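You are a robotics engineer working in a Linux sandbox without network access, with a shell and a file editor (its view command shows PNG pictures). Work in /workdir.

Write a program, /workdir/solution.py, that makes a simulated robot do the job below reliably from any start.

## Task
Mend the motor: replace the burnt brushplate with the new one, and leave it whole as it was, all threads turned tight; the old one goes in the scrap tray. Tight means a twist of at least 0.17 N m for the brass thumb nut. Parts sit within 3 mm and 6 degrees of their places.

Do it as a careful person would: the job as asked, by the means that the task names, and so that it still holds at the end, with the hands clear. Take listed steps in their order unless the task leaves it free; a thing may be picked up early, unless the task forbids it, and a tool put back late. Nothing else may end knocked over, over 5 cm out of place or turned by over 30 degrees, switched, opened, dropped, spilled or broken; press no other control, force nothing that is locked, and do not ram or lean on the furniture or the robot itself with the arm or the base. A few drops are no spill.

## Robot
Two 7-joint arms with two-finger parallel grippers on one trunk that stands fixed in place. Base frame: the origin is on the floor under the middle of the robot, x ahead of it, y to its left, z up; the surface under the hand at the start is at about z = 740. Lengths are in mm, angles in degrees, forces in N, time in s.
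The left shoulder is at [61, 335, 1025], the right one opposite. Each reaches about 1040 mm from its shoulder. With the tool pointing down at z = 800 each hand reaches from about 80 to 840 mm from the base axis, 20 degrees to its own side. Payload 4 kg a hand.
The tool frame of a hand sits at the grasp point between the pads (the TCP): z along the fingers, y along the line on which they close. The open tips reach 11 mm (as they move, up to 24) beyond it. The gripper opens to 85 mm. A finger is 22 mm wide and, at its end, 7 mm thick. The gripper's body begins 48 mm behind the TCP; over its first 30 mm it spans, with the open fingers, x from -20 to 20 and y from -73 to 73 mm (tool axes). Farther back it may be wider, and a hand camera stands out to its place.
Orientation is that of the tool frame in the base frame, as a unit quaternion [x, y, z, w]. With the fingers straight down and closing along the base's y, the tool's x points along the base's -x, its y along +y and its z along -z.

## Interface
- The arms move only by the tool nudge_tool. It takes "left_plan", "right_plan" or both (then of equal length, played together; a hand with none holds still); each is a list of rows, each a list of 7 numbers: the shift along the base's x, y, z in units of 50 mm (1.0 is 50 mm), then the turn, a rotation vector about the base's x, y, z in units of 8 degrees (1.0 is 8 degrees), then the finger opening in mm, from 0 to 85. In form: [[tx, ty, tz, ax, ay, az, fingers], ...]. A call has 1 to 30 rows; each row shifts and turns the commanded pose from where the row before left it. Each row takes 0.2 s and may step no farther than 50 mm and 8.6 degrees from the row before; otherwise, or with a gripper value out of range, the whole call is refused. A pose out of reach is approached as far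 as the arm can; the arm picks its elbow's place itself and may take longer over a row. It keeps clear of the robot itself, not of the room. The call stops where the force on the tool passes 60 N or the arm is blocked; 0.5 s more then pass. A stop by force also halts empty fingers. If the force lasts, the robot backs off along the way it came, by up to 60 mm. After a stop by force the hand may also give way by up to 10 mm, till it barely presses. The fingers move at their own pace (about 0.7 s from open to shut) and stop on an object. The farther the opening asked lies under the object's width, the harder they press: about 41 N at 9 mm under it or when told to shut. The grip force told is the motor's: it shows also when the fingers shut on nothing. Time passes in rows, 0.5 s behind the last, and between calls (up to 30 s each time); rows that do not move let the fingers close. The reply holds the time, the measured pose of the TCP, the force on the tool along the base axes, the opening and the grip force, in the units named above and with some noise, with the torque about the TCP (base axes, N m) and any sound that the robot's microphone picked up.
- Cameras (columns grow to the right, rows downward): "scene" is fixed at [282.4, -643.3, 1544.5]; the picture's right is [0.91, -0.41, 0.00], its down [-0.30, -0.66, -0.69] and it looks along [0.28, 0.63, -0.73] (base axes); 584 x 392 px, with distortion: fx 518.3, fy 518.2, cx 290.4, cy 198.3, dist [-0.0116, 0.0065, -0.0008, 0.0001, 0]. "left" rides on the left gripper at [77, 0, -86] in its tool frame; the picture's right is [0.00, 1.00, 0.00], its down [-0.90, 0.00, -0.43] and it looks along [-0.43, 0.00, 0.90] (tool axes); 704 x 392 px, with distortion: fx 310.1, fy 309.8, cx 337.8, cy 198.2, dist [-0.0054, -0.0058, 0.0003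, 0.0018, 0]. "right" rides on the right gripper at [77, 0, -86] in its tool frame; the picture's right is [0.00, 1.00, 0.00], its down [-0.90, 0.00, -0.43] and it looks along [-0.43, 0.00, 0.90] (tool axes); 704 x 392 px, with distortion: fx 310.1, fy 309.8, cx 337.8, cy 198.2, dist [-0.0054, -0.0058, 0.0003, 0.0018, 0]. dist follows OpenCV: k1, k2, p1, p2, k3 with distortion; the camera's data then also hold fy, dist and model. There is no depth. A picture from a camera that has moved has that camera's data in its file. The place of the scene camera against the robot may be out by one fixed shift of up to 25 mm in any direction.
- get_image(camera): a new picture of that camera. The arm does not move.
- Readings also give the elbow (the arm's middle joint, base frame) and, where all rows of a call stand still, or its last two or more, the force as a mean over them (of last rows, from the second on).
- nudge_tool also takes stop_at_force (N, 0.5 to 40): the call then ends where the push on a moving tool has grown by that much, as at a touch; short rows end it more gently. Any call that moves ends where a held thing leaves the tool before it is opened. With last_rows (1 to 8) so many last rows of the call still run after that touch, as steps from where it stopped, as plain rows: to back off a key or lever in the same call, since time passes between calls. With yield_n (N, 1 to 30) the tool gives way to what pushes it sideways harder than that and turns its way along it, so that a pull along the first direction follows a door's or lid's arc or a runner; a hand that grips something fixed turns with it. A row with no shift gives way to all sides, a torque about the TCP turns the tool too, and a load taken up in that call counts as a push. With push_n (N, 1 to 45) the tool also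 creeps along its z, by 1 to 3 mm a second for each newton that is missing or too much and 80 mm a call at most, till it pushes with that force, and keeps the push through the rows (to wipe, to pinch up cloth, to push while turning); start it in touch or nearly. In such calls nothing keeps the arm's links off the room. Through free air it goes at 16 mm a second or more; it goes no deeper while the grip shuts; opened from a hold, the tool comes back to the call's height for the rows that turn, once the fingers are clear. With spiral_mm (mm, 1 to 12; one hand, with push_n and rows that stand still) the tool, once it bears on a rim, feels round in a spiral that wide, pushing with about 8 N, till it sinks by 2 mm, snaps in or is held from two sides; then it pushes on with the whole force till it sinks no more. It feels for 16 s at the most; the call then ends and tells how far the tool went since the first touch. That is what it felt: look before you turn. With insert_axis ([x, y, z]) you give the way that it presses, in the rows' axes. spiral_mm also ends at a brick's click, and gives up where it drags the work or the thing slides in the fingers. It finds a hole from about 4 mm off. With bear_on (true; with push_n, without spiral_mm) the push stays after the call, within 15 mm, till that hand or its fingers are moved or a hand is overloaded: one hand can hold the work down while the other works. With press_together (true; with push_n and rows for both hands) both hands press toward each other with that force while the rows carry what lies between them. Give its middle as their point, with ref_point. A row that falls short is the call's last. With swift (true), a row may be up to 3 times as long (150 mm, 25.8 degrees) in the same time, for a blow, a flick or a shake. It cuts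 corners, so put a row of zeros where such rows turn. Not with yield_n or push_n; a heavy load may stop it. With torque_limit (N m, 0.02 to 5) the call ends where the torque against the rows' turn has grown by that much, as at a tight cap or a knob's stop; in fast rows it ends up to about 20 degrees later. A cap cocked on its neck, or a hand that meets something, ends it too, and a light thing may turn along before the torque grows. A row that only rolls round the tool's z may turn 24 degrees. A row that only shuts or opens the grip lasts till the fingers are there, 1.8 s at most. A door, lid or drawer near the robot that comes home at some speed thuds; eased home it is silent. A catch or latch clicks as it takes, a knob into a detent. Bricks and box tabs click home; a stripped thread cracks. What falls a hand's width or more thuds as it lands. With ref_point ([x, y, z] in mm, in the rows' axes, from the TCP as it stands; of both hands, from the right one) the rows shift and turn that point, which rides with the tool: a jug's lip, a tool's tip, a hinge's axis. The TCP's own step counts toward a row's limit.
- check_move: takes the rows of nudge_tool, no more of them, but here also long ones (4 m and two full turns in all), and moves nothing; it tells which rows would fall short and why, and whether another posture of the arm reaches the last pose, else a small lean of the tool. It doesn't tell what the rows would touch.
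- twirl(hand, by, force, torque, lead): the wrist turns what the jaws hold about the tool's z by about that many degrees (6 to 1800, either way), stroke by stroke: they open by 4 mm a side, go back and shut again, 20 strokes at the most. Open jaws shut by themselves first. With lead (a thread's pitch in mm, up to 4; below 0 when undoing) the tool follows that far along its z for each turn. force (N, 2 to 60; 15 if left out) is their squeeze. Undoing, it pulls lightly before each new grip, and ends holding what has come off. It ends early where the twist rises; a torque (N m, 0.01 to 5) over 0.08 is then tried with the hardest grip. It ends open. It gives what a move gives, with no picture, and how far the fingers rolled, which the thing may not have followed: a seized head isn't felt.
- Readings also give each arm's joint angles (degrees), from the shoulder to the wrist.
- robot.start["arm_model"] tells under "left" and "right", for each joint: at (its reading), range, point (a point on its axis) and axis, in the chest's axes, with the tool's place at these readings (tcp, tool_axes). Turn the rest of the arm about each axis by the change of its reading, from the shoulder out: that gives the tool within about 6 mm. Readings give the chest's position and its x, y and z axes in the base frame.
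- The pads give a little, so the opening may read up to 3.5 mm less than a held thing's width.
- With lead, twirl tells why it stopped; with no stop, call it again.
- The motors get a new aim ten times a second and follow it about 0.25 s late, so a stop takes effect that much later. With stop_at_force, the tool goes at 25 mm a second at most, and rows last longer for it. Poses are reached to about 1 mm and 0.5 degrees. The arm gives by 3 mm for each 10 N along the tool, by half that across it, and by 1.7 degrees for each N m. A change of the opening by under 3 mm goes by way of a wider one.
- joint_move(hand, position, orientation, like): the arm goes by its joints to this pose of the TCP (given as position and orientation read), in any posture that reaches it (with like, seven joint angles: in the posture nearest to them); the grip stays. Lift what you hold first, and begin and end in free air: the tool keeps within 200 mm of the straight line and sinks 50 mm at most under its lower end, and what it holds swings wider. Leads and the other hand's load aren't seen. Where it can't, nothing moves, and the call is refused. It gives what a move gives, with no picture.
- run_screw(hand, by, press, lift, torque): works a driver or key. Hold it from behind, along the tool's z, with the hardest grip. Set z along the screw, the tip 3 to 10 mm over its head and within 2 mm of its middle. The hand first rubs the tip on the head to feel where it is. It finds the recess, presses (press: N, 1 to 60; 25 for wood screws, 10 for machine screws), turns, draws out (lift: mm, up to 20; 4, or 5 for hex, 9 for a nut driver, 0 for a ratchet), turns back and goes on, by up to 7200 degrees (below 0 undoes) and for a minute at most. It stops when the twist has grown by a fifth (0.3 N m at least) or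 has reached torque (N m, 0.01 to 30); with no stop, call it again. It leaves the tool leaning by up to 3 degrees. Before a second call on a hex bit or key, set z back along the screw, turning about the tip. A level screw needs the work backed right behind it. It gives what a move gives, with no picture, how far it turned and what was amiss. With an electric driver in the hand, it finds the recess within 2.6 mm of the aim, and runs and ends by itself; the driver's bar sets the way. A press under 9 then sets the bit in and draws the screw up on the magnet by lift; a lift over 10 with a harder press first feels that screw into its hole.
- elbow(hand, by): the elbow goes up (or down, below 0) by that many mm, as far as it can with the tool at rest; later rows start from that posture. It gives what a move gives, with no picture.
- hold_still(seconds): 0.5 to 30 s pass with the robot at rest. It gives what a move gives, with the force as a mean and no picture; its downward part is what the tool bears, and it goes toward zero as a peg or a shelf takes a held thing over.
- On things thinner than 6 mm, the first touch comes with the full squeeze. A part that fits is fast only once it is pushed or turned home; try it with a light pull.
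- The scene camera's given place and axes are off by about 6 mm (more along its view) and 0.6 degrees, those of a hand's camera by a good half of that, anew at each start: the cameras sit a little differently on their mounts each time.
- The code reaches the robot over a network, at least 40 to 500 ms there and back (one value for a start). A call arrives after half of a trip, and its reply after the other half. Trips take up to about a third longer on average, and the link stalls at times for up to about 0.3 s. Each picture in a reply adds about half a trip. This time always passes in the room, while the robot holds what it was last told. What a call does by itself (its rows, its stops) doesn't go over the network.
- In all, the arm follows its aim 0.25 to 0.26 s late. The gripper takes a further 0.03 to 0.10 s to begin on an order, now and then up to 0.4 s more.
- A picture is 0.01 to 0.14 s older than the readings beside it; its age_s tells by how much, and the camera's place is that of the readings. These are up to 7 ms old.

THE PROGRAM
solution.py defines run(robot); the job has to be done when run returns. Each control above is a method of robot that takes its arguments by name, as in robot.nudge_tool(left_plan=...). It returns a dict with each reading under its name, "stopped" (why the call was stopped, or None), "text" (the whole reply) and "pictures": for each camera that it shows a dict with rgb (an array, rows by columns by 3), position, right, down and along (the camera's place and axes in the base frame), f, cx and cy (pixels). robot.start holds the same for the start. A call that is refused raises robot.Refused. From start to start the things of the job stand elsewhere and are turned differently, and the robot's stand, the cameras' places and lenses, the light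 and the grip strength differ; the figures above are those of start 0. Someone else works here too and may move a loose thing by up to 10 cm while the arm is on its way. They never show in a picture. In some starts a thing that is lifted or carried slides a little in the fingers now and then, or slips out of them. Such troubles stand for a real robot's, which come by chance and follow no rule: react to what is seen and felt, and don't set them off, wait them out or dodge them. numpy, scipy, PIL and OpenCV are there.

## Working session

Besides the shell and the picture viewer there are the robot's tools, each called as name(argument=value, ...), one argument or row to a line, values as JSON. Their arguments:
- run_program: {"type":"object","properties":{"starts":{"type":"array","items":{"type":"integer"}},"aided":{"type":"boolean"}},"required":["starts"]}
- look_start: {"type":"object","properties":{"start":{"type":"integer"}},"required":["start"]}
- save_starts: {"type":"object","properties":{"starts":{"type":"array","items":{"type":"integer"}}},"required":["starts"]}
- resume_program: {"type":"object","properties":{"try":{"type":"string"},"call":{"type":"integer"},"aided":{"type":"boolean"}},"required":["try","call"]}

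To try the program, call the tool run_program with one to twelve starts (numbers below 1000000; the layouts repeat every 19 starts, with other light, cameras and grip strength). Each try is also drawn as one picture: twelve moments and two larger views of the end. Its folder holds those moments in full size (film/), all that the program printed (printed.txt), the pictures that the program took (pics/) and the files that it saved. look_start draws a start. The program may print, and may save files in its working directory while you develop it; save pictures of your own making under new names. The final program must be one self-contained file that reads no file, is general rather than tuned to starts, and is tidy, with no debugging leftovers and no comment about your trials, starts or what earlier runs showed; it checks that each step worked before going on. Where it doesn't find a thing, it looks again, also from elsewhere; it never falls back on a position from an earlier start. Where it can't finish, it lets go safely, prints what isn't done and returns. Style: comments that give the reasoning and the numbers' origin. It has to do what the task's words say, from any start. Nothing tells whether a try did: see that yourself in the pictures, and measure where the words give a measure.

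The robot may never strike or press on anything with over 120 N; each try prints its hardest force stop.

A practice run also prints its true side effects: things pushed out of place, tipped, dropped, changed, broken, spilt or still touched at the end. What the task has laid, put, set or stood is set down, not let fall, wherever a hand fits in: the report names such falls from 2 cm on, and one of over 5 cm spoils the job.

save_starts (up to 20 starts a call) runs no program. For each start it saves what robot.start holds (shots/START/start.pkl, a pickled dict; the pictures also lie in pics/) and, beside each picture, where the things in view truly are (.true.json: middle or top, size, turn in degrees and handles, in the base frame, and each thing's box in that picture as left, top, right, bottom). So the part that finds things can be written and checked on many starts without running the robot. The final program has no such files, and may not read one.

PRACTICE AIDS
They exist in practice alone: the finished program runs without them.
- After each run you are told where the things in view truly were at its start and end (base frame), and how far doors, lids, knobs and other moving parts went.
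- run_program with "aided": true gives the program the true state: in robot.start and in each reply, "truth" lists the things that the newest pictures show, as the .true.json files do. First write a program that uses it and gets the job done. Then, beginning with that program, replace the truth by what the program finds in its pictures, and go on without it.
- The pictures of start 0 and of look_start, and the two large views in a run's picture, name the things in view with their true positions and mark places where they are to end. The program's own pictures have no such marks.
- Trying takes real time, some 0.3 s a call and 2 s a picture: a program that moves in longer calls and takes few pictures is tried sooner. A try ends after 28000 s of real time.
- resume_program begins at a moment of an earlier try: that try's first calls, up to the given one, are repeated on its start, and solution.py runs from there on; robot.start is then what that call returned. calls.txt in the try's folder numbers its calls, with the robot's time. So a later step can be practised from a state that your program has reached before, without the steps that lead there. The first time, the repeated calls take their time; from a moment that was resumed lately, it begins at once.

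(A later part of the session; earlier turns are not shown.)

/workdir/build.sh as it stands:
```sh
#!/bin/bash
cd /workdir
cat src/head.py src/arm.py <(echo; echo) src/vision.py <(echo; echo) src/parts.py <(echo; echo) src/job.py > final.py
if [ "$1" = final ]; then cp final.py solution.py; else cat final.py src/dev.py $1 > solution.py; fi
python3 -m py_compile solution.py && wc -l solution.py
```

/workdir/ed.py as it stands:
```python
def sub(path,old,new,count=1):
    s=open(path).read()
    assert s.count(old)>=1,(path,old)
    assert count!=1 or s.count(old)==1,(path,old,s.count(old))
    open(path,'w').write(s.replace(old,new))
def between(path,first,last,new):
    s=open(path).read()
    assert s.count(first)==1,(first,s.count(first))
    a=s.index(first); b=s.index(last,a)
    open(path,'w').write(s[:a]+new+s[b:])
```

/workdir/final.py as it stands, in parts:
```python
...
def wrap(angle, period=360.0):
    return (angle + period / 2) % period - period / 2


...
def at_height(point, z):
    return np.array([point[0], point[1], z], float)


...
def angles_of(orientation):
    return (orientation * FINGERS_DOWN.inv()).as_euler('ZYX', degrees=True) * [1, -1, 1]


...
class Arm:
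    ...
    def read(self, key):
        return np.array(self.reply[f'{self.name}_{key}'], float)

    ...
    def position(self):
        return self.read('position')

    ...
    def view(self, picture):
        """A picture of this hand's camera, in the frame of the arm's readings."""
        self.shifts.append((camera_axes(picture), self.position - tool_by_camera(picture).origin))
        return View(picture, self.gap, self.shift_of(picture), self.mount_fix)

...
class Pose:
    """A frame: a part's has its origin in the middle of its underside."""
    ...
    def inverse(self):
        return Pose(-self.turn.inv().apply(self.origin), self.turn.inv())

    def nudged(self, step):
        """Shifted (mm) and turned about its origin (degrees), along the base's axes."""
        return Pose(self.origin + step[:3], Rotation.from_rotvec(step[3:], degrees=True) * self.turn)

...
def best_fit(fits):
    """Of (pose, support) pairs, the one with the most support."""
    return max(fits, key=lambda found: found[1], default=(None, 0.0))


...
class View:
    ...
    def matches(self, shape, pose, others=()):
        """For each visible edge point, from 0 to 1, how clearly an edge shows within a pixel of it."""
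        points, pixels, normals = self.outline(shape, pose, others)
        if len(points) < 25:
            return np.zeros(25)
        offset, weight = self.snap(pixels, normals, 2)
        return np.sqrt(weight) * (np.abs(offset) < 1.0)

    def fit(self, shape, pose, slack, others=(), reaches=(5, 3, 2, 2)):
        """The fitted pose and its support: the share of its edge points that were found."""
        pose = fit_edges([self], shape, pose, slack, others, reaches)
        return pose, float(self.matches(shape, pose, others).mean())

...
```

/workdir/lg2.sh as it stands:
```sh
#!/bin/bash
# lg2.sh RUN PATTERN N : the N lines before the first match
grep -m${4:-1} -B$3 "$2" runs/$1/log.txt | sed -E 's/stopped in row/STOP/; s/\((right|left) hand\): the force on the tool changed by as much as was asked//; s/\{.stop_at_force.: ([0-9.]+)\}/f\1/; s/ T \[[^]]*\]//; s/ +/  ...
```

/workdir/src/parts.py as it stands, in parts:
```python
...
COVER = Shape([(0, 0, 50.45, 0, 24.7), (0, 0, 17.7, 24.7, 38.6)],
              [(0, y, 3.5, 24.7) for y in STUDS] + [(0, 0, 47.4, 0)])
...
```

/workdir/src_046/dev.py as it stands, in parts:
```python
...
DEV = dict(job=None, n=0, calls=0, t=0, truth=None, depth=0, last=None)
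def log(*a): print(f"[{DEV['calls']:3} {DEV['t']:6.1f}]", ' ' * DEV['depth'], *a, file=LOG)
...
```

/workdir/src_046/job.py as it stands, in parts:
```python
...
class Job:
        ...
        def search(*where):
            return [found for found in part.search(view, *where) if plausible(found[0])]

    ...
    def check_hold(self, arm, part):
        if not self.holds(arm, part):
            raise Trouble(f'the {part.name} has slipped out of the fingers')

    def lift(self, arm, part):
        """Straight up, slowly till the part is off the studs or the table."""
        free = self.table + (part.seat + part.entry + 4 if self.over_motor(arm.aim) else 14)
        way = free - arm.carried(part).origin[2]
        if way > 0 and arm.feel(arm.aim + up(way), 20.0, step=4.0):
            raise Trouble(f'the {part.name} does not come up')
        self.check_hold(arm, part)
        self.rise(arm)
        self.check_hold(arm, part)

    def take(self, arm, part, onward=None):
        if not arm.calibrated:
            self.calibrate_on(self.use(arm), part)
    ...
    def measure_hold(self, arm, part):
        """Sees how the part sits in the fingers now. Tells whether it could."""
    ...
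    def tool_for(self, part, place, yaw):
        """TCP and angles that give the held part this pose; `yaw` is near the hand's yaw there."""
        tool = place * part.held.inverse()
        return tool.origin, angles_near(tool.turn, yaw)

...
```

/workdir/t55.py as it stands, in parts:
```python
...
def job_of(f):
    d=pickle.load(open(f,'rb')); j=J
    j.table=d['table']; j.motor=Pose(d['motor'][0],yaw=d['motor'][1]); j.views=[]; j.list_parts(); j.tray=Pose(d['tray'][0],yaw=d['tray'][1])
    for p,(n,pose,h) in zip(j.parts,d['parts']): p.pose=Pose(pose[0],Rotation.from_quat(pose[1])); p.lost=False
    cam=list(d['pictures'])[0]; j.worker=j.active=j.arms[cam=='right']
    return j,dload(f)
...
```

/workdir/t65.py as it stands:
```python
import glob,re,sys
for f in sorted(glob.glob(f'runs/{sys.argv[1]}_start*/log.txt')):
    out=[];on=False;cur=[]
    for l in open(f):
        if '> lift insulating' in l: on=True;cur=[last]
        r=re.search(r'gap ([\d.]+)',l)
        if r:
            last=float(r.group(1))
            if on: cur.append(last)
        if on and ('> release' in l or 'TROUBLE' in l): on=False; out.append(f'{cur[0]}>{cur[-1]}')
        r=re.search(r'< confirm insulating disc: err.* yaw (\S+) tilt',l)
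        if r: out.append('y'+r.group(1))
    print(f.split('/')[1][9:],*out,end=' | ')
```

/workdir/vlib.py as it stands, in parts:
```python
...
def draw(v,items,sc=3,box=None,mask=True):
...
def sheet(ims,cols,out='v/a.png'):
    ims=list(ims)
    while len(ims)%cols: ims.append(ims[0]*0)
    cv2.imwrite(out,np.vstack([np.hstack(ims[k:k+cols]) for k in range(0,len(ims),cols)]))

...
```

run_program(
  starts=[197,175,140,187,143,173],
  aided=true,
)

```text
start 197: the program ran to its end; ended at 918 s after 419 calls; force stops 0; side effects: none; picture: runs/048_start197/film.png
truly, at the start (base frame, mm): new brushplate middle [683.0, 158.0, 747.0], turned -41.0 degrees; motor end cover middle [585.0, -50.0, 831.0], turned -90.0 degrees; brass thumb nut middle [585.0, -12.0, 850.0], turned -90.0 degrees; brass thumb nut middle [585.0, -88.0, 850.0], turned -90.0 degrees; scrap tray top [517.0, -299.0, 744.0], turned -91.0 degrees; scrap tray middle [517.0, -299.0, 752.0], turned -91.0 degrees; white loom lead middle [574.0, -526.0, 744.0]; white loom plug middle [719.0, -460.0, 748.0], turned -90.0 degrees
truly, at the end (base frame, mm): new brushplate middle [585.0, -50.0, 822.0], turned -90.0 degrees; insulating disc middle [586.0, -50.0, 835.0], turned -91.0 degrees; motor end cover middle [585.0, -49.0, 831.0], turned -90.0 degrees; brass thumb nut middle [585.0, -12.0, 850.0], turned -91.0 degrees; brass thumb nut middle [585.0, -88.0, 850.0], turned -97.0 degrees; burnt brushplate middle [520.0, -302.0, 751.0], turned -60.0 degrees; scrap tray top [517.0, -299.0, 744.0], turned -91.0 degrees; white loom lead middle [574.0, -526.0, 744.0]; scrap tray middle [517.0, -299.0, 752.0], turned -91.0 degrees
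calls 390 pictures 40 time 865.2
AUDIT right nut turned on by 2.0
AUDIT left nut turned on by 3.0

start 175: the program ran to its end; ended at 999 s after 426 calls; force stops 0; side effects: none; picture: runs/048_start175/film.png
truly, at the start (base frame, mm): new brushplate middle [607.0, 261.0, 747.0], turned 163.0 degrees; motor end cover middle [635.0, 100.0, 831.0], turned -90.0 degrees; brass thumb nut middle [635.0, 138.0, 850.0], turned -90.0 degrees; brass thumb nut middle [635.0, 62.0, 850.0], turned -90.0 degrees; scrap tray top [719.0, -152.0, 744.0], turned -111.0 degrees; scrap tray middle [719.0, -152.0, 752.0], turned -111.0 degrees
truly, at the end (base frame, mm): motor end cover middle [635.0, 101.0, 831.0], turned -91.0 degrees; brass thumb nut middle [635.0, 138.0, 850.0], turned -104.0 degrees; brass thumb nut middle [635.0, 62.0, 850.0], turned -107.0 degrees; burnt brushplate middle [722.0, -153.0, 751.0], turned -135.0 degrees; scrap tray top [719.0, -152.0, 744.0], turned -111.0 degrees
calls 394 pictures 40 time 938.6
AUDIT right nut turned on by 1.0
AUDIT left nut turned on by 1.0

start 140: the program ran to its end; ended at 1039 s after 431 calls; force stops 0; side effects: none; picture: runs/048_start140/film.png
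truly, at the start (base frame, mm): new brushplate middle [683.0, 158.0, 747.0], turned -41.0 degrees; motor end cover middle [585.0, -50.0, 831.0], turned -90.0 degrees; brass thumb nut middle [585.0, -12.0, 850.0], turned -90.0 degrees; brass thumb nut middle [585.0, -88.0, 850.0], turned -90.0 degrees; scrap tray top [517.0, -299.0, 744.0], turned -91.0 degrees; scrap tray middle [517.0, -299.0, 752.0], turned -91.0 degrees
truly, at the end (base frame, mm): new brushplate middle [585.0, -49.0, 822.0], turned -90.0 degrees; insulating disc middle [585.0, -50.0, 835.0], turned -90.0 degrees; motor end cover middle [585.0, -49.0, 831.0], turned -90.0 degrees; brass thumb nut middle [585.0, -12.0, 850.0], turned -88.0 degrees; brass thumb nut middle [585.0, -88.0, 850.0], turned -90.0 degrees; burnt brushplate middle [521.0, -300.0, 751.0], turned -60.0 degrees; scrap tray top [517.0, -299.0, 744.0], turned -91.0 degrees; white loom lead middle [574.0, -526.0, 744.0]; scrap tray middle [517.0, -299.0, 752.0], turned -91.0 degrees
calls 402 pictures 40 time 985.6
AUDIT right nut turned on by 1.0
AUDIT left nut turned on by 1.0

start 187: the program ran to its end; ended at 907 s after 400 calls; force stops 0; side effects: none; picture: runs/048_start187/film.png
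truly, at the start (base frame, mm): new brushplate middle [541.0, 167.0, 747.0], turned -116.0 degrees; motor end cover middle [685.0, -50.0, 831.0], turned -90.0 degrees; brass thumb nut middle [685.0, -12.0, 850.0], turned -90.0 degrees; brass thumb nut middle [685.0, -88.0, 850.0], turned -90.0 degrees; scrap tray top [658.0, -313.0, 744.0], turned -107.0 degrees; scrap tray middle [658.0, -313.0, 752.0], turned -107.0 degrees; white loom lead middle [674.0, -526.0, 744.0]
truly, at the end (base frame, mm): new brushplate middle [686.0, -50.0, 822.0], turned -90.0 degrees; motor end cover middle [685.0, -49.0, 831.0], turned -91.0 degrees; brass thumb nut middle [685.0, -12.0, 850.0], turned -94.0 degrees; brass thumb nut middle [685.0, -88.0, 850.0], turned -93.0 degrees; burnt brushplate middle [660.0, -317.0, 751.0], turned -60.0 degrees; scrap tray top [658.0, -313.0, 744.0], turned -107.0 degrees
fit the cover: the fingers shut to 0 mm on the cover
calls 371 pictures 36 time 854.5
AUDIT right nut turned on by 1.0
AUDIT left nut turned on by 1.0

start 143: the program ran to its end; ended at 966 s after 456 calls; force stops 0; side effects: none; picture: runs/048_start143/film.png
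truly, at the start (base frame, mm): new brushplate middle [616.0, 258.0, 747.0], turned 59.0 degrees; motor end cover middle [535.0, 100.0, 831.0], turned -90.0 degrees; brass thumb nut middle [535.0, 138.0, 850.0], turned -90.0 degrees; brass thumb nut middle [535.0, 62.0, 850.0], turned -90.0 degrees; scrap tray top [589.0, -69.0, 744.0], turned -86.0 degrees; scrap tray middle [589.0, -69.0, 752.0], turned -86.0 degrees; white loom lead middle [524.0, -376.0, 744.0]; white loom plug middle [669.0, -310.0, 748.0], turned -90.0 degrees
truly, at the end (base frame, mm): motor end cover middle [535.0, 100.0, 831.0], turned -90.0 degrees; brass thumb nut middle [535.0, 138.0, 850.0], turned -164.0 degrees; brass thumb nut middle [535.0, 62.0, 850.0], turned -116.0 degrees; burnt brushplate middle [592.0, -71.0, 751.0], turned -135.0 degrees; white loom lead middle [524.0, -376.0, 744.0]; blue loom lead middle [565.0, -454.0, 744.0]; red loom lead middle [570.0, -411.0, 744.0]; blue loom plug middle [604.0, -532.0, 748.0], turned -180.0 degrees
fit the new brushplate: left arm stopped in row 6 (left hand): the held thing left the tool
screw on the left nut: the left nut has slipped out of the fingers
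calls 427 pictures 44 time 916.3
AUDIT right nut turned on by 1.0
AUDIT left nut turned on by 1.0

start 173: the program ran to its end; ended at 1088 s after 516 calls; force stops 0; side effects: none; picture: runs/048_start173/film.png
truly, at the start (base frame, mm): new brushplate middle [591.0, 251.0, 747.0], turned 69.0 degrees; motor end cover middle [635.0, 50.0, 831.0], turned -90.0 degrees; brass thumb nut middle [635.0, 88.0, 850.0], turned -90.0 degrees; brass thumb nut middle [635.0, 12.0, 850.0], turned -90.0 degrees; scrap tray top [624.0, -188.0, 744.0], turned -89.0 degrees; scrap tray middle [624.0, -188.0, 752.0], turned -89.0 degrees
truly, at the end (base frame, mm): motor end cover middle [634.0, 51.0, 831.0], turned -90.0 degrees; brass thumb nut middle [635.0, 88.0, 850.0], turned -107.0 degrees; brass thumb nut middle [635.0, 12.0, 850.0], turned 132.0 degrees; burnt brushplate middle [627.0, -189.0, 751.0], turned -135.0 degrees; scrap tray top [624.0, -188.0, 744.0], turned -89.0 degrees
take off the right nut: left arm stopped in row 17 (left hand): the held thing left the tool
fit the new brushplate: left arm stopped in row 11 (left hand): the held thing left the tool
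calls 484 pictures 54 time 1033.3
AUDIT right nut turned on by 1.0
AUDIT left nut turned on by 0.0
```

```bash
cd /workdir && python3 t65.py '048'
```

```text
140 y0.3 19.2>19.2 y0.8 y0.8 19.2>19.2 y-0.7 | 143 y-0.2 19.4>19.4 y0.6 y0.6 19.2>19.2 y0.8 | 173 y0.4 18.9>18.9 y0.3 y0.3 19.2>19.2 y0.4 | 175 y0.0 19.3>19.3 y0.8 y0.8 19.2>19.2 y2.0 | 187 y0.0 19.3>19.3 y0.7 y0.7 19.1>19.1 y1.0 | 197 y-0.2 19.2>19.2 y0.3 y0.3 19.2>19.2 y0.8 | 
```

run_program(
  starts=[199,200,201,202,203,204,205,206,207,208,209,210],
)

```text
start 199: the program ran to its end; ended at 1286 s after 593 calls; force stops 0; side effects: none; picture: runs/049_start199/film.png
truly, at the start (base frame, mm): new brushplate middle [692.0, 136.0, 747.0], turned 91.0 degrees; motor end cover middle [635.0, 0.0, 831.0], turned -90.0 degrees; brass thumb nut middle [635.0, 38.0, 850.0], turned -90.0 degrees; brass thumb nut middle [635.0, -38.0, 850.0], turned -90.0 degrees; scrap tray top [638.0, -199.0, 744.0], turned -104.0 degrees; scrap tray middle [638.0, -199.0, 752.0], turned -104.0 degrees
truly, at the end (base frame, mm): new brushplate middle [636.0, -1.0, 822.0], turned -90.0 degrees; insulating disc middle [634.0, 0.0, 835.0], turned -90.0 degrees; motor end cover middle [634.0, 0.0, 831.0], turned -90.0 degrees; brass thumb nut middle [635.0, 38.0, 850.0], turned -84.0 degrees; brass thumb nut middle [635.0, -38.0, 850.0], turned -88.0 degrees; burnt brushplate middle [639.0, -200.0, 751.0], turned -45.0 degrees; scrap tray top [638.0, -199.0, 744.0], turned -104.0 degrees
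take off the right nut: right arm stopped in row 5 (right hand): the held thing left the tool
fit the cover: right arm stopped in row 5 (right hand): the held thing left the tool
fit the cover: the cover does not go on
calls 593 pictures 60 time 1286.3

start 200: the program ran to its end; ended at 921 s after 404 calls; force stops 0; side effects: none; picture: runs/049_start200/film.png
truly, at the start (base frame, mm): new brushplate middle [616.0, 258.0, 747.0], turned 59.0 degrees; motor end cover middle [535.0, 100.0, 831.0], turned -90.0 degrees; brass thumb nut middle [535.0, 138.0, 850.0], turned -90.0 degrees; brass thumb nut middle [535.0, 62.0, 850.0], turned -90.0 degrees; scrap tray top [589.0, -69.0, 744.0], turned -86.0 degrees; scrap tray middle [589.0, -69.0, 752.0], turned -86.0 degrees; white loom lead middle [523.0, -376.0, 744.0]
truly, at the end (base frame, mm): motor end cover middle [535.0, 101.0, 831.0], turned -90.0 degrees; brass thumb nut middle [535.0, 138.0, 850.0], turned -169.0 degrees; brass thumb nut middle [535.0, 62.0, 850.0], turned -116.0 degrees; burnt brushplate middle [592.0, -71.0, 751.0], turned -135.0 degrees; scrap tray top [589.0, -69.0, 744.0], turned -86.0 degrees; white loom lead middle [523.0, -376.0, 744.0]; blue loom lead middle [564.0, -454.0, 744.0]; red loom lead middle [570.0, -412.0, 744.0]; blue loom plug middle [604.0, -532.0, 748.0], turned 180.0 degrees
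take off the cover: left arm stopped in row 28 (left hand): the held thing left the tool
calls 404 pictures 40 time 920.6

start 201: the program ran to its end; ended at 1145 s after 494 calls; force stops 0; side effects: none; picture: runs/049_start201/film.png
truly, at the start (base frame, mm): new brushplate middle [509.0, 250.0, 747.0], turned 97.0 degrees; motor end cover middle [535.0, 0.0, 831.0], turned -90.0 degrees; brass thumb nut middle [535.0, 38.0, 850.0], turned -90.0 degrees; brass thumb nut middle [535.0, -38.0, 850.0], turned -90.0 degrees; scrap tray top [617.0, -192.0, 744.0], turned -83.0 degrees; scrap tray middle [617.0, -192.0, 752.0], turned -83.0 degrees
truly, at the end (base frame, mm): motor end cover middle [535.0, 0.0, 831.0], turned -90.0 degrees; brass thumb nut middle [535.0, 38.0, 850.0], turned -145.0 degrees; brass thumb nut middle [535.0, -38.0, 850.0], turned -91.0 degrees; burnt brushplate middle [619.0, -193.0, 751.0], turned -135.0 degrees; scrap tray top [617.0, -192.0, 744.0], turned -83.0 degrees; white loom lead middle [524.0, -476.0, 744.0]; blue loom lead middle [565.0, -554.0, 744.0]; red loom lead middle [570.0, -511.0, 744.0]
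fit the new brushplate: the new brushplate stops short of its seat
fit the new brushplate: left arm stopped in row 10 (left hand): the held thing left the tool
calls 494 pictures 51 time 1144.6

start 202: the program ran to its end; ended at 783 s after 357 calls; force stops 0; side effects: none; picture: runs/049_start202/film.png
truly, at the start (base frame, mm): new brushplate middle [541.0, 183.0, 747.0], turned -58.0 degrees; motor end cover middle [585.0, -50.0, 831.0], turned -90.0 degrees; brass thumb nut middle [585.0, -12.0, 850.0], turned -90.0 degrees; brass thumb nut middle [585.0, -88.0, 850.0], turned -90.0 degrees; scrap tray top [499.0, -209.0, 744.0], turned -98.0 degrees; scrap tray middle [499.0, -209.0, 752.0], turned -98.0 degrees
truly, at the end (base frame, mm): new brushplate middle [585.0, -51.0, 822.0], turned -91.0 degrees; motor end cover middle [584.0, -50.0, 831.0], turned -90.0 degrees; brass thumb nut middle [585.0, -12.0, 850.0], turned -88.0 degrees; brass thumb nut middle [585.0, -88.0, 850.0], turned -97.0 degrees; burnt brushplate middle [501.0, -211.0, 751.0], turned -45.0 degrees; scrap tray top [499.0, -209.0, 744.0], turned -98.0 degrees; white loom lead middle [573.0, -526.0, 744.0]
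calls 357 pictures 34 time 783.3

start 203: the program ran to its end; ended at 800 s after 359 calls; force stops 0; side effects: none; picture: runs/049_start203/film.png
truly, at the start (base frame, mm): new brushplate middle [425.0, 51.0, 747.0], turned -16.0 degrees; motor end cover middle [585.0, 0.0, 831.0], turned -90.0 degrees; brass thumb nut middle [585.0, 38.0, 850.0], turned -90.0 degrees; brass thumb nut middle [585.0, -38.0, 850.0], turned -90.0 degrees; scrap tray top [635.0, -210.0, 744.0], turned -67.0 degrees; scrap tray middle [635.0, -210.0, 752.0], turned -67.0 degrees
truly, at the end (base frame, mm): new brushplate middle [586.0, -1.0, 822.0], turned -90.0 degrees; motor end cover middle [585.0, 1.0, 831.0], turned -90.0 degrees; brass thumb nut middle [585.0, 38.0, 850.0], turned -84.0 degrees; brass thumb nut middle [585.0, -38.0, 850.0], turned -84.0 degrees; burnt brushplate middle [638.0, -210.0, 751.0], turned -45.0 degrees; scrap tray top [635.0, -210.0, 744.0], turned -67.0 degrees; white loom lead middle [574.0, -476.0, 744.0]
calls 359 pictures 34 time 799.8

start 204: the program ran to its end; ended at 823 s after 374 calls; force stops 0; side effects: none; picture: runs/049_start204/film.png
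truly, at the start (base frame, mm): new brushplate middle [441.0, 114.0, 747.0], turned 163.0 degrees; motor end cover middle [535.0, -50.0, 831.0], turned -90.0 degrees; brass thumb nut middle [535.0, -12.0, 850.0], turned -90.0 degrees; brass thumb nut middle [535.0, -88.0, 850.0], turned -90.0 degrees; scrap tray top [608.0, -300.0, 744.0], turned -86.0 degrees; scrap tray middle [608.0, -300.0, 752.0], turned -86.0 degrees; motor leaflet middle [757.0, 49.0, 873.0], turned -89.0 degrees
truly, at the end (base frame, mm): new brushplate middle [534.0, -50.0, 822.0], turned -90.0 degrees; motor end cover middle [535.0, -49.0, 831.0], turned -90.0 degrees; brass thumb nut middle [535.0, -12.0, 850.0], turned -124.0 degrees; brass thumb nut middle [535.0, -88.0, 850.0], turned -95.0 degrees; burnt brushplate middle [610.0, -303.0, 751.0], turned -60.0 degrees; scrap tray top [608.0, -300.0, 744.0], turned -86.0 degrees; white loom lead middle [524.0, -526.0, 744.0]; red loom lead middle [570.0, -561.0, 744.0]; blue loom lead middle [565.0, -604.0, 744.0]
take off the left nut: the left nut has slipped out of the fingers
calls 374 pictures 37 time 822.6

start 205: the program ran to its end; ended at 808 s after 356 calls; force stops 0; side effects: none; picture: runs/049_start205/film.png
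truly, at the start (base frame, mm): new brushplate middle [425.0, 198.0, 747.0], turned 116.0 degrees; motor end cover middle [535.0, 50.0, 831.0], turned -90.0 degrees; brass thumb nut middle [535.0, 88.0, 850.0], turned -90.0 degrees; brass thumb nut middle [535.0, 12.0, 850.0], turned -90.0 degrees; scrap tray top [683.0, -179.0, 744.0], turned -84.0 degrees; scrap tray middle [683.0, -179.0, 752.0], turned -84.0 degrees
truly, at the end (base frame, mm): new brushplate middle [535.0, 51.0, 822.0], turned -91.0 degrees; motor end cover middle [535.0, 50.0, 831.0], turned -91.0 degrees; brass thumb nut middle [535.0, 88.0, 850.0], turned -78.0 degrees; brass thumb nut middle [535.0, 12.0, 850.0], turned -83.0 degrees; burnt brushplate middle [686.0, -181.0, 751.0], turned -45.0 degrees; scrap tray top [683.0, -179.0, 744.0], turned -84.0 degrees; white loom lead middle [524.0, -426.0, 744.0]; blue loom lead middle [565.0, -504.0, 744.0]; red loom lead middle [570.0, -461.0, 744.0]
calls 356 pictures 35 time 808.3

start 206: the program ran to its end; ended at 911 s after 358 calls; force stops 0; side effects: none; picture: runs/049_start206/film.png
truly, at the start (base frame, mm): new brushplate middle [541.0, 167.0, 747.0], turned -116.0 degrees; motor end cover middle [685.0, -50.0, 831.0], turned -90.0 degrees; brass thumb nut middle [685.0, -12.0, 850.0], turned -90.0 degrees; brass thumb nut middle [685.0, -88.0, 850.0], turned -90.0 degrees; scrap tray top [658.0, -313.0, 744.0], turned -107.0 degrees
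truly, at the end (base frame, mm): new brushplate middle [686.0, -50.0, 822.0], turned -90.0 degrees; motor end cover middle [685.0, -49.0, 831.0], turned -91.0 degrees; brass thumb nut middle [685.0, -12.0, 850.0], turned -89.0 degrees; brass thumb nut middle [685.0, -88.0, 850.0], turned -88.0 degrees; burnt brushplate middle [660.0, -317.0, 751.0], turned -61.0 degrees; scrap tray top [658.0, -313.0, 744.0], turned -107.0 degrees
calls 358 pictures 34 time 910.9

start 207: the program ran to its end; ended at 961 s after 409 calls; force stops 0; side effects: none; picture: runs/049_start207/film.png
truly, at the start (base frame, mm): new brushplate middle [658.0, 203.0, 747.0], turned -120.0 degrees; motor end cover middle [585.0, 0.0, 831.0], turned -90.0 degrees; brass thumb nut middle [585.0, 38.0, 850.0], turned -90.0 degrees; brass thumb nut middle [585.0, -38.0, 850.0], turned -90.0 degrees; scrap tray top [551.0, -255.0, 744.0], turned -55.0 degrees; scrap tray middle [551.0, -255.0, 752.0], turned -55.0 degrees
truly, at the end (base frame, mm): motor end cover middle [585.0, 0.0, 831.0], turned -91.0 degrees; brass thumb nut middle [585.0, 38.0, 850.0], turned -123.0 degrees; brass thumb nut middle [585.0, -38.0, 850.0], turned -93.0 degrees; burnt brushplate middle [550.0, -254.0, 751.0], turned -135.0 degrees; scrap tray top [551.0, -255.0, 744.0], turned -55.0 degrees; white loom lead middle [573.0, -476.0, 744.0]
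put the burnt brushplate in the scrap tray: the burnt brushplate is not seen where it should be
calls 409 pictures 45 time 960.9

start 208: the program ran to its end; ended at 880 s after 355 calls; force stops 0; side effects: none; picture: runs/049_start208/film.png
truly, at the start (base frame, mm): new brushplate middle [563.0, 96.0, 747.0], turned 73.0 degrees; motor end cover middle [585.0, -50.0, 831.0], turned -90.0 degrees; brass thumb nut middle [585.0, -12.0, 850.0], turned -90.0 degrees; brass thumb nut middle [585.0, -88.0, 850.0], turned -90.0 degrees; scrap tray top [620.0, -313.0, 744.0], turned -91.0 degrees; motor leaflet middle [811.0, 46.0, 873.0], turned -84.0 degrees; scrap tray middle [620.0, -313.0, 752.0], turned -91.0 degrees
truly, at the end (base frame, mm): new brushplate middle [585.0, -50.0, 822.0], turned -90.0 degrees; motor end cover middle [586.0, -50.0, 831.0], turned -91.0 degrees; brass thumb nut middle [585.0, -12.0, 850.0], turned -88.0 degrees; brass thumb nut middle [585.0, -88.0, 850.0], turned -104.0 degrees; burnt brushplate middle [624.0, -314.0, 751.0], turned -61.0 degrees; scrap tray top [620.0, -313.0, 744.0], turned -91.0 degrees; white loom lead middle [573.0, -526.0, 744.0]
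calls 355 pictures 34 time 880.3

start 209: the program ran to its end; ended at 836 s after 369 calls; force stops 0; side effects: none; picture: runs/049_start209/film.png
truly, at the start (base frame, mm): new brushplate middle [519.0, 130.0, 747.0], turned -38.0 degrees; motor end cover middle [635.0, -50.0, 831.0], turned -90.0 degrees; brass thumb nut middle [635.0, -12.0, 850.0], turned -90.0 degrees; brass thumb nut middle [635.0, -88.0, 850.0], turned -90.0 degrees; scrap tray top [656.0, -320.0, 744.0], turned -116.0 degrees; scrap tray middle [656.0, -320.0, 752.0], turned -116.0 degrees
truly, at the end (base frame, mm): new brushplate middle [635.0, -51.0, 822.0], turned -91.0 degrees; motor end cover middle [635.0, -49.0, 831.0], turned -91.0 degrees; brass thumb nut middle [635.0, -12.0, 850.0], turned -89.0 degrees; brass thumb nut middle [635.0, -88.0, 850.0], turned -93.0 degrees; burnt brushplate middle [658.0, -324.0, 751.0], turned -60.0 degrees; scrap tray top [656.0, -320.0, 744.0], turned -116.0 degrees
fit the new brushplate: the new brushplate is not seen where it should be
calls 369 pictures 38 time 836.2

start 210: the program ran to its end; ended at 905 s after 362 calls; force stops 0; side effects: none; picture: runs/049_start210/film.png
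truly, at the start (base frame, mm): new brushplate middle [534.0, 190.0, 747.0], turned -143.0 degrees; motor end cover middle [585.0, 0.0, 831.0], turned -90.0 degrees; brass thumb nut middle [585.0, 38.0, 850.0], turned -90.0 degrees; brass thumb nut middle [585.0, -38.0, 850.0], turned -90.0 degrees; scrap tray top [563.0, -226.0, 744.0], turned -90.0 degrees; scrap tray middle [563.0, -226.0, 752.0], turned -90.0 degrees; white loom lead middle [574.0, -476.0, 744.0]; white loom plug middle [719.0, -410.0, 748.0], turned -90.0 degrees; red loom lead middle [620.0, -511.0, 744.0]
truly, at the end (base frame, mm): new brushplate middle [585.0, 1.0, 822.0], turned -91.0 degrees; motor end cover middle [585.0, 0.0, 831.0], turned -91.0 degrees; brass thumb nut middle [585.0, 38.0, 850.0], turned -84.0 degrees; brass thumb nut middle [585.0, -38.0, 850.0], turned -91.0 degrees; burnt brushplate middle [566.0, -227.0, 751.0], turned -46.0 degrees; scrap tray top [563.0, -226.0, 744.0], turned -90.0 degrees; white loom lead middle [574.0, -476.0, 744.0]
calls 362 pictures 34 time 904.9
```

```bash
cd /workdir && awk '/> install cover/{c++} c>=1' runs/049_start199/log.txt | grep -v "nudge\|picture\|> " | sed -E 's/ +/ /g; s/truth \[\]//' | cut -c1-130 | head -24; ./lg2.sh 049_start199 "does not go on" 5 | cut -c1-150; echo; grep "measure_hold held.*new\|TROUBLE" runs/049_start201/log.txt | sed -E 's/ +/ /g; s/truth \[\]//' | cut -c1-130; echo; grep "burnt\|TROUBLE\|check_tray" runs/049_start207/log.txt | grep -v "> " | sed -E 's/ +/ /g; s/truth \[\]//' | cut -c1-130
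```

```text
[292 623.2] < confirm cover: est [405.2 49.9 740. ] 93.4 0.0 
[301 638.0] TROUBLE right arm stopped in row 5 (right hand): the held thing left the tool
[312 654.6] < survey merit 1.57 cover: est [394.6 54.8 739.9] 95.6 0.3 
[312 654.6] < hunt cover: est [394.6 54.8 739.9] 95.6 0.3 
[315 670.8] < confirm cover: est [394.7 54.8 740. ] 95.6 0.0 
[326 688.3] < measure_hold held [-0.9 0.2 50.4] [-86.4 0.4 0.6] cover: est [634.9 -2.8 858. ] -3.6 0.8 
[330 694.1] < measure_hold held [-0.9 0.1 50.4] [-86.3 0.4 0.6] cover: est [634.4 -1.3 830.1] -0.4 0.2 
[343 713.5] < measure_hold held [-0.9 0.1 50.4] [-86.4 0.4 0.6] cover: est [635.1 0.2 829.8] -0.2 0.2 
[356 733.1] < measure_hold held [-0.9 0.1 50.4] [-86.6 0.4 0.6] cover: est [637.4 -1.3 830. ] -0.1 0.2 
[369 752.3] < measure_hold held [-0.9 0.1 50.4] [-86.7 0.4 0.6] cover: est [633.6 0.9 831. ] 0.1 0.2 
[382 772.0] < measure_hold held [-0.9 0.1 50.4] [-86.8 0.4 0.6] cover: est [636.4 -2.7 830.8] 0.1 0.2 
[395 791.6] < measure_hold held [-0.9 0.1 50.4] [-86.7 0.4 0.6] cover: est [638.4 2.2 830.9] 0.0 0.2 
[408 811.1] < measure_hold held [-0.9 0.1 50.4] [-86.9 0.4 0.6] cover: est [631.7 2.4 829.8] 0.2 0.2 
[421 830.5] < measure_hold held [-0.9 0.1 50.4] [-86.9 0.4 0.6] cover: est [633.8 -2.3 830.9] -0.3 0.2 
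[433 849.9] TROUBLE the cover does not go on
[437 855.8] < measure_hold held [-0.9 0.1 50.4] [-86.4 0.4 0.6] cover: est [ 443.1 -140.7 858.5] 89.1 0.8 
[445 867.8] < confirm cover: est [ 445.1 -141.3 740. ] 107.3 0.0 
[448 871.6] < confirm cover: est [ 445. -141.2 740. ] 107.4 0.0 
[459 889.5] < measure_hold held [ 0.6 -0. 48.9] [-90. 0.1 0. ] cover: est [635. -0.9 863.2] -0.2 0.1 
[467 901.8] < confirm cover: est [635.1 -0.2 812. ] -0.3 0.0 
[471 908.5] < confirm right nut: est [494.6 -29.3 740. ] -62.5 0.0 
[482 925.5] < measure_hold held [ 0.9 -0.2 35.9] [59.9 0.1 0.2] right nut: est [638.1 -39.9 874.6] -38.7 0.4 
[514 1043.6] < feel_height -0.6
[523 1068.7] twirl r 0 {'hand': 'right', 'by': 120, 'force': 40, 'torque': 0.3, 'lead': 1.0} [635. -39.2 877.8] d [ 0.6 -0.4 0.4] 
[429 844.0] nudge r 8 f4.0 [637.1 -2.8 876.9] d [-0.2 -0.7 5.5] [-87.2 -0.6 -0.2] F [0.4, 0.2, 0.4] gap 35.4 37.7 J7 [44. 7. 78. 60.] STOP 8 
[430 845.2] nudge r 2 [636.7 -3. 880.7] d [-0.5 -0.6 -0.2] [-87.2 -0.4 -0.2] F [0.0, -0.5, -1.7] gap 35.4 38.0 J7 [44. 7. 79. 60.]
[431 846.4] nudge r 2 [638.7 -0.6 882.2] d [ 0.6 0.5 -0.2] [-87.2 -0.4 -0.2] F [-0.6, 0.1, -1.5] gap 35.4 37.3 J7 [42. 7. 80. 60.]
[432 848.7] nudge r 8 f4.0 [638.7 -0.9 876.8] d [0.6 0.2 5.4] [-87.2 -0.6 -0.2] F [0.5, 0.1, 1.0] gap 35.4 38.0 J7 [43. 7. 79. 60.] STOP 7 
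[433 849.9] nudge r 2 [638.3 -1.3 880.2] d [-0.1 -0.3 -0.6] [-87.2 -0.4 -0.2] F [0.0, -1.6, -1.9] gap 35.4 37.8 J7 [43. 7. 79. 60.]
[433 849.9] TROUBLE the cover does not go on

[213 467.4] < measure_hold held [ 0.1 -0.2 23. ] [-135.5 0.2 -0.2] new brushplate: est [535.9 0.3 887.4] -1.1 0.3 
[227 490.5] TROUBLE the new brushplate stops short of its seat
[231 498.3] TROUBLE left arm stopped in row 10 (left hand): the held thing left the tool
[291 644.4] < measure_hold held [ 2.3 -0.3 20.5] [44.6 0.1 -0.1] new brushplate: est [472.2 188.5 888.9] -45.2 0.1 
[312 677.2] < measure_hold held [-0.8 -0.2 21.5] [-135.1 -0.3 -0.2] new brushplate: est [533.9 -0.2 887. ] -0.5 0.2 

[147 363.8] < confirm burnt brushplate: est [585.1 -0. 814.9] -0.2 0.0 
[148 363.8] < confirm burnt brushplate: est [585.1 -0. 814.9] -0.2 0.0 
[157 378.5] < measure_hold held [ 0.9 0.1 21.3] [44.5 -0. -0.1] burnt brushplate: est [383.5 161. 889.5] -45.3 0.4 
[165 390.3] < confirm burnt brushplate: est [385.5 160. 739.9] -45.6 0.0 
[170 400.4] < confirm burnt brushplate: est [387.3 158.5 739.9] -45.4 0.0 
[172 404.7] < confirm burnt brushplate: est [383.8 159. 739.9] -45.3 0.0 
[174 408.8] < confirm burnt brushplate: est [385.7 161.8 739.9] -45.3 0.0 
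[174 408.8] < calibrate_on ([0.58, 0.56, -7.41, -0.22, -0.19, -0.0], 'burnt brushplate: est [385.8 159.8 739.9] -45.3 0.0 ')
[183 426.4] TROUBLE the burnt brushplate is not seen where it should be
[187 435.1] < hunt burnt brushplate: est [434. 246.2 739.9] -46.1 0.0 
[194 450.4] < confirm burnt brushplate: est [434. 246.2 739.9] -46.3 0.0 
[205 466.8] picture check_tray
[205 466.8] < check_tray (array([ 550.2, -255.5, 743.9]), [])
[207 469.2] < measure_hold held [-0.1 -1. 21.3] [44.6 0.1 0.2] burnt brushplate: est [ 549.6 -258.2 889.2] -44.8 0.2 
[215 481.6] < confirm burnt brushplate: est [ 550.6 -254.8 743.9] -45.0 0.0 
```

```bash
cd /workdir && sed 's/lift insulating/lift cover/; s/confirm insulating disc/confirm XXX/' t65.py > t66.py && python3 t66.py '04[2-9]' | tr '|' '\n' | python3 -c "
import sys,re,numpy as np
A=[]
for l in sys.stdin:
    p=[tuple(map(float,x)) for x in re.findall(r'([\d.]+)>([\d.]+)',l)]
    if p: A.append(p[0][0])
    if any(0.15<abs(a-b)<5 for a,b in p): print(l.strip())
print(np.percentile(A,[0,10,50,90,100]))"
python3 - <<'EOF'
from ed import *
between('src/job.py', "        pose, free_support = best_fit(\n", "        # Height and tilt are seen less well", """        # It may have slid along the pads, or rolled between them.
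        slides = [[*view.tool.turn.apply([x, 0, z]), 0, 0, 0] for x, z in ((0, 0), (-4, 0), (4, 0), (0, 5))]
        rolls = [[0, 0, 0, 0, 0, turn] for turn in (-16, -8, 8, 16) if part.yaw_slack]
        pose, free_support = best_fit(view.fit(part.shape, guess.nudged(step), [3, 3, 3, 3, 3, part.yaw_slack / 2],
                                               reaches=(7, 5, 3, 2, 2)) for step in slides + rolls)
        moved = guess.nudged([*at_height(pose.origin - guess.origin, 0), 0, 0, wrap(pose.yaw - guess.yaw)])
        level, support = best_fit(view.fit(part.shape, place, [2, 2, 0, 0, 0, part.yaw_slack / 2])
                                  for place in (guess, moved))
""")
EOF
cat > t67.py <<'EOF'
from t55 import *
import importlib.util,types
old={}; exec(''.join(open('src_046/'+f+'.py').read() for f in ('head','arm','vision','parts','job')),old)
n=0
for f in sorted(glob.glob('runs/04[2-9]_start*/p*measure_hold.pkl')):
    j,v=job_of(f)
    for p,(name,pose,h) in zip(j.parts,v.o['parts']):
        if h:
            arm=types.SimpleNamespace(look=lambda:v); j.check_hold=lambda *a:None; res=[]
            for fn in (old['Job'].measure_hold,Job.measure_hold):
                p.held=Pose(h[0],Rotation.from_quat(h[1])); ok=fn(j,arm,p); res.append((ok,p.held))
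            a,b=res[0][1],res[1][1]; n+=1
            d=np.linalg.norm(a.origin-b.origin); t=np.degrees((a.turn*b.turn.inv()).magnitude())
            if d>0.3 or t>0.6 or res[0][0]!=res[1][0]: print(f[5:-17],name,round(d,2),round(t,1),a.origin,b.origin,angles_of(b.turn))
print(n)
EOF
time python3 t67.py
```

```text
174 35.7>35.7 35.8>35.5
193 35.9>35.9 35.8>35.2
199 36.0>36.0 35.8>0.0 36.6>35.4 35.4>34.8 35.9>35.9
[35.4 35.7 36.  36.2 36.4]
045_start174/p222 cover 0.93 0.5 [ 0.94  0.12 50.1 ] [ 1.2   0.12 49.21] [-95.13  -0.23   0.1 ]
047_start193/p265 cover 0.76 0.1 [ 0.38  0.11 50.2 ] [ 0.65  0.06 49.5 ] [-94.99   0.03  -0.26]
049_start199/p326 cover 0.68 10.2 [-0.86  0.17 50.43] [-0.58 -0.14 49.9 ] [-96.55  -0.12   0.3 ]
049_start199/p330 cover 0.04 10.4 [-0.89  0.09 50.43] [-0.92  0.07 50.43] [-96.66   0.3    0.61]
049_start199/p343 cover 0.04 10.5 [-0.89  0.12 50.43] [-0.91  0.09 50.43] [-96.98   0.3    0.61]
049_start199/p356 cover 0.03 10.5 [-0.86  0.07 50.43] [-0.89  0.06 50.43] [-97.04   0.3    0.61]
049_start199/p369 cover 0.04 10.5 [-0.91  0.11 50.43] [-0.94  0.08 50.43] [-97.19   0.3    0.61]
049_start199/p382 cover 0.04 10.4 [-0.89  0.09 50.43] [-0.92  0.08 50.43] [-97.2    0.3    0.61]
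049_start199/p395 cover 0.04 10.6 [-0.89  0.09 50.43] [-0.92  0.07 50.43] [-97.28   0.3    0.61]
049_start199/p408 cover 0.03 10.6 [-0.9   0.13 50.43] [-0.93  0.13 50.43] [-97.47   0.3    0.61]
049_start199/p421 cover 0.03 10.6 [-0.89  0.09 50.43] [-0.92  0.09 50.43] [-97.58   0.29   0.61]
049_start199/p437 cover 0.04 18.2 [-0.92  0.12 50.43] [-0.91  0.16 50.43] [-104.56    0.39    0.56]
901
real	2m13.616s
user	2m11.102s
sys	0m1.387s
```

```bash
cd /workdir && cat > t68.py <<'EOF'
from t55 import *
ims=[]
for f in ('049_start199/p326','049_start199/p343','049_start199/p459'):
    j,v=job_of(f'runs/{f}_measure_hold.pkl'); h=v.o['parts'][2][2]; p=j.cover; p.held=Pose(h[0],Rotation.from_quat(h[1]))
    g=v.tool*p.held; out=[]
    for t in range(-24,25,4):
        q,s=v.fit(COVER,g.nudged([0,0,0,0,0,t]),[3,3,3,3,3,2],reaches=(7,5,3,2,2)); m=v.matches(COVER,q)
        out.append(f'{angles_of((v.tool.inverse()*q).turn)[0]:.0f}:{s:.2f}/{len(m)}')
    print(f,*out)
    ims.append(cv2.resize(draw(v,[(COVER,g)],sc=2,box=620),(420,420),interpolation=cv2.INTER_AREA))
sheet(ims,3)
EOF
python3 t68.py
```

```text
049_start199/p326 -66:0.61/226 -70:0.59/223 -74:0.62/225 -76:0.63/225 -82:0.62/225 -86:0.63/223 -86:0.63/224 -97:0.83/225 -97:0.83/225 -104:0.63/225 -107:0.62/223 -108:0.61/223 -114:0.61/223
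049_start199/p343 -58:0.71/212 -66:0.63/225 -71:0.64/223 -74:0.66/225 -76:0.64/224 -86:0.65/222 -86:0.65/221 -87:0.66/221 -97:0.84/225 -97:0.85/225 -106:0.64/225 -107:0.65/223 -108:0.64/222
049_start199/p459 -66:0.63/226 -69:0.64/224 -74:0.62/225 -79:0.65/223 -80:0.64/223 -90:0.84/224 -90:0.84/224 -90:0.84/224 -100:0.63/226 -101:0.63/223 -106:0.63/225 -110:0.64/224 -114:0.62/225
```

View /workdir/v/a.png

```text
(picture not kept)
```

```bash
cd /workdir && python3 - <<'EOF'
from ed import *
sub('src/job.py', "for turn in (-16, -8, 8, 16) if part.yaw_slack]", "for turn in (-18, -12, -6, 6, 12, 18) if part.yaw_slack]")
sub('src/job.py', """            self.check_hold(arm, part)
            if arm.position[2] - tcp[2] < sink + short:
                return
            # It rubs""", """            self.check_hold(arm, part)
            if arm.position[2] - tcp[2] >= sink + short and self.measure_hold(arm, part):
                tcp = self.tool_for(part, home, yaw)[0]     # it may have slid down in the fingers
            if arm.position[2] - tcp[2] < sink + short:
                return
            # It rubs""")
EOF
sed -n '/def measure_hold/,/def tool_for/p;/def thread/,/a nut that has fallen over/p' src/job.py; ./build.sh
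python3 - <<'EOF'
import glob,re,collections
c=collections.Counter(); n=collections.Counter()
for f in glob.glob('/workdir/runs/04[2-9]_start*/log.txt'):
    part=None
    for l in open(f):
        r=re.search(r'> thread (.*)',l)
        if r: part=r.group(1).split()[-1]; n[part]+=1
        if "'stop_at_force': 9.0" in l: c[part]+=1
print(n,c)
EOF
```

```text
    def measure_hold(self, arm, part):
        """Sees how the part sits in the fingers now. Tells whether it could."""
        self.check_hold(arm, part)
        view = arm.look()
        guess = view.tool * part.held
        # It may have slid along the pads, or rolled between them.
        slides = [[*view.tool.turn.apply([x, 0, z]), 0, 0, 0] for x, z in ((0, 0), (-4, 0), (4, 0), (0, 5))]
        rolls = [[0, 0, 0, 0, 0, turn] for turn in (-18, -12, -6, 6, 12, 18) if part.yaw_slack]
        pose, free_support = best_fit(view.fit(part.shape, guess.nudged(step), [3, 3, 3, 3, 3, part.yaw_slack / 2],
                                               reaches=(7, 5, 3, 2, 2)) for step in slides + rolls)
        moved = guess.nudged([*at_height(pose.origin - guess.origin, 0), 0, 0, wrap(pose.yaw - guess.yaw)])
        level, support = best_fit(view.fit(part.shape, place, [2, 2, 0, 0, 0, part.yaw_slack / 2])
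                                  for place in (guess, moved))
        # Height and tilt are seen less well than the fingers keep them: only a clear change counts.
        change = np.degrees((pose.turn * level.turn.inv()).magnitude())
        if abs(pose.origin[2] - level.origin[2]) < 1.2 and change < 2.5 or free_support < support + 0.03:
            pose, free_support = level, support
        if free_support < 0.8 * part.least_support:
            return False
        part.held = view.tool.inverse() * pose
        return True

    def tool_for(self, part, place, yaw):
    def thread(self, arm, part, home, yaw, sink=0.0):
        """Lowers the held part over the studs or the shaft, to `sink` mm over its seat. The holes
        leave about a millimetre of play, so misses are followed by tries on rings a millimetre apart."""
        rings = ((0, 2), (1.1, 6), (2.1, 10), (3.1, 15))
        tries = [(radius, k * 360 / count) for radius, count in rings for k in range(count)]
        self.travel(arm, home.origin, yaw)
        for number, (aside, direction) in enumerate(tries):
            if (number == 0 or number % 4 == 1) and not self.measure_hold(arm, part):
                raise Trouble(f'the {part.name} is not seen in the fingers')
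            tcp, angles = self.tool_for(part, home.nudged([*aside * heading(direction), 0, 0, 0]), yaw)
            arm.go(tcp + up(part.entry + 6), *angles, step=10)
            arm.feel(tcp + up(max(part.entry - 5, sink - 1)), 4.0, step=1.5)
            self.check_hold(arm, part)
            if arm.position[2] - tcp[2] < part.entry - 2.5:
                break
            arm.go(arm.aim + up(4), step=4)
        else:
            raise Trouble(f'the {part.name} does not go on')
        for force, short in ((7.0, 1.0), (9.0, 1.0), (12.0, 1.0), (15.0, 2.0)):
            arm.feel(at_height(arm.aim, tcp[2] + sink - 2.5), force, step=2.0)
            self.check_hold(arm, part)
            if arm.position[2] - tcp[2] >= sink + short and self.measure_hold(arm, part):
                tcp = self.tool_for(part, home, yaw)[0]     # it may have slid down in the fingers
            if arm.position[2] - tcp[2] < sink + short:
                return
            # It rubs: give way to the side push (the arm yields 0.15 mm a newton).
            arm.rest(3)
            arm.go(arm.aim + np.clip(0.2 * arm.read('wrist_force') * [1, 1, 0], -0.8, 0.8) + up(0.5))
        raise Trouble(f'the {part.name} stops short of its seat')

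    # ---- a nut that has fallen over, or right beside the motor
1932 solution.py
Counter({'nut': 165, 'brushplate': 86, 'disc': 83, 'cover': 83}) Counter({'brushplate': 2})
```

```bash
cd /workdir && cat > src/exp11.py <<'EOF'

# practice: the first measurement of each threading is spoilt, as if the part slid 3.5 mm down after it
_thread, _measure = Job.thread, Job.measure_hold
def thread(self, *a, **k):
    DEV['spoil'] = True
    return _thread(self, *a, **k)
def measure_hold(self, arm, part):
    ok = _measure(self, arm, part)
    if DEV.pop('spoil', False): part.held.origin[2] -= 2.4 if isinstance(part, Nut) else 3.5
    return ok
Job.thread, Job.measure_hold = thread, measure_hold
EOF
./build.sh src/exp11.py
```

```text
1943 solution.py
```

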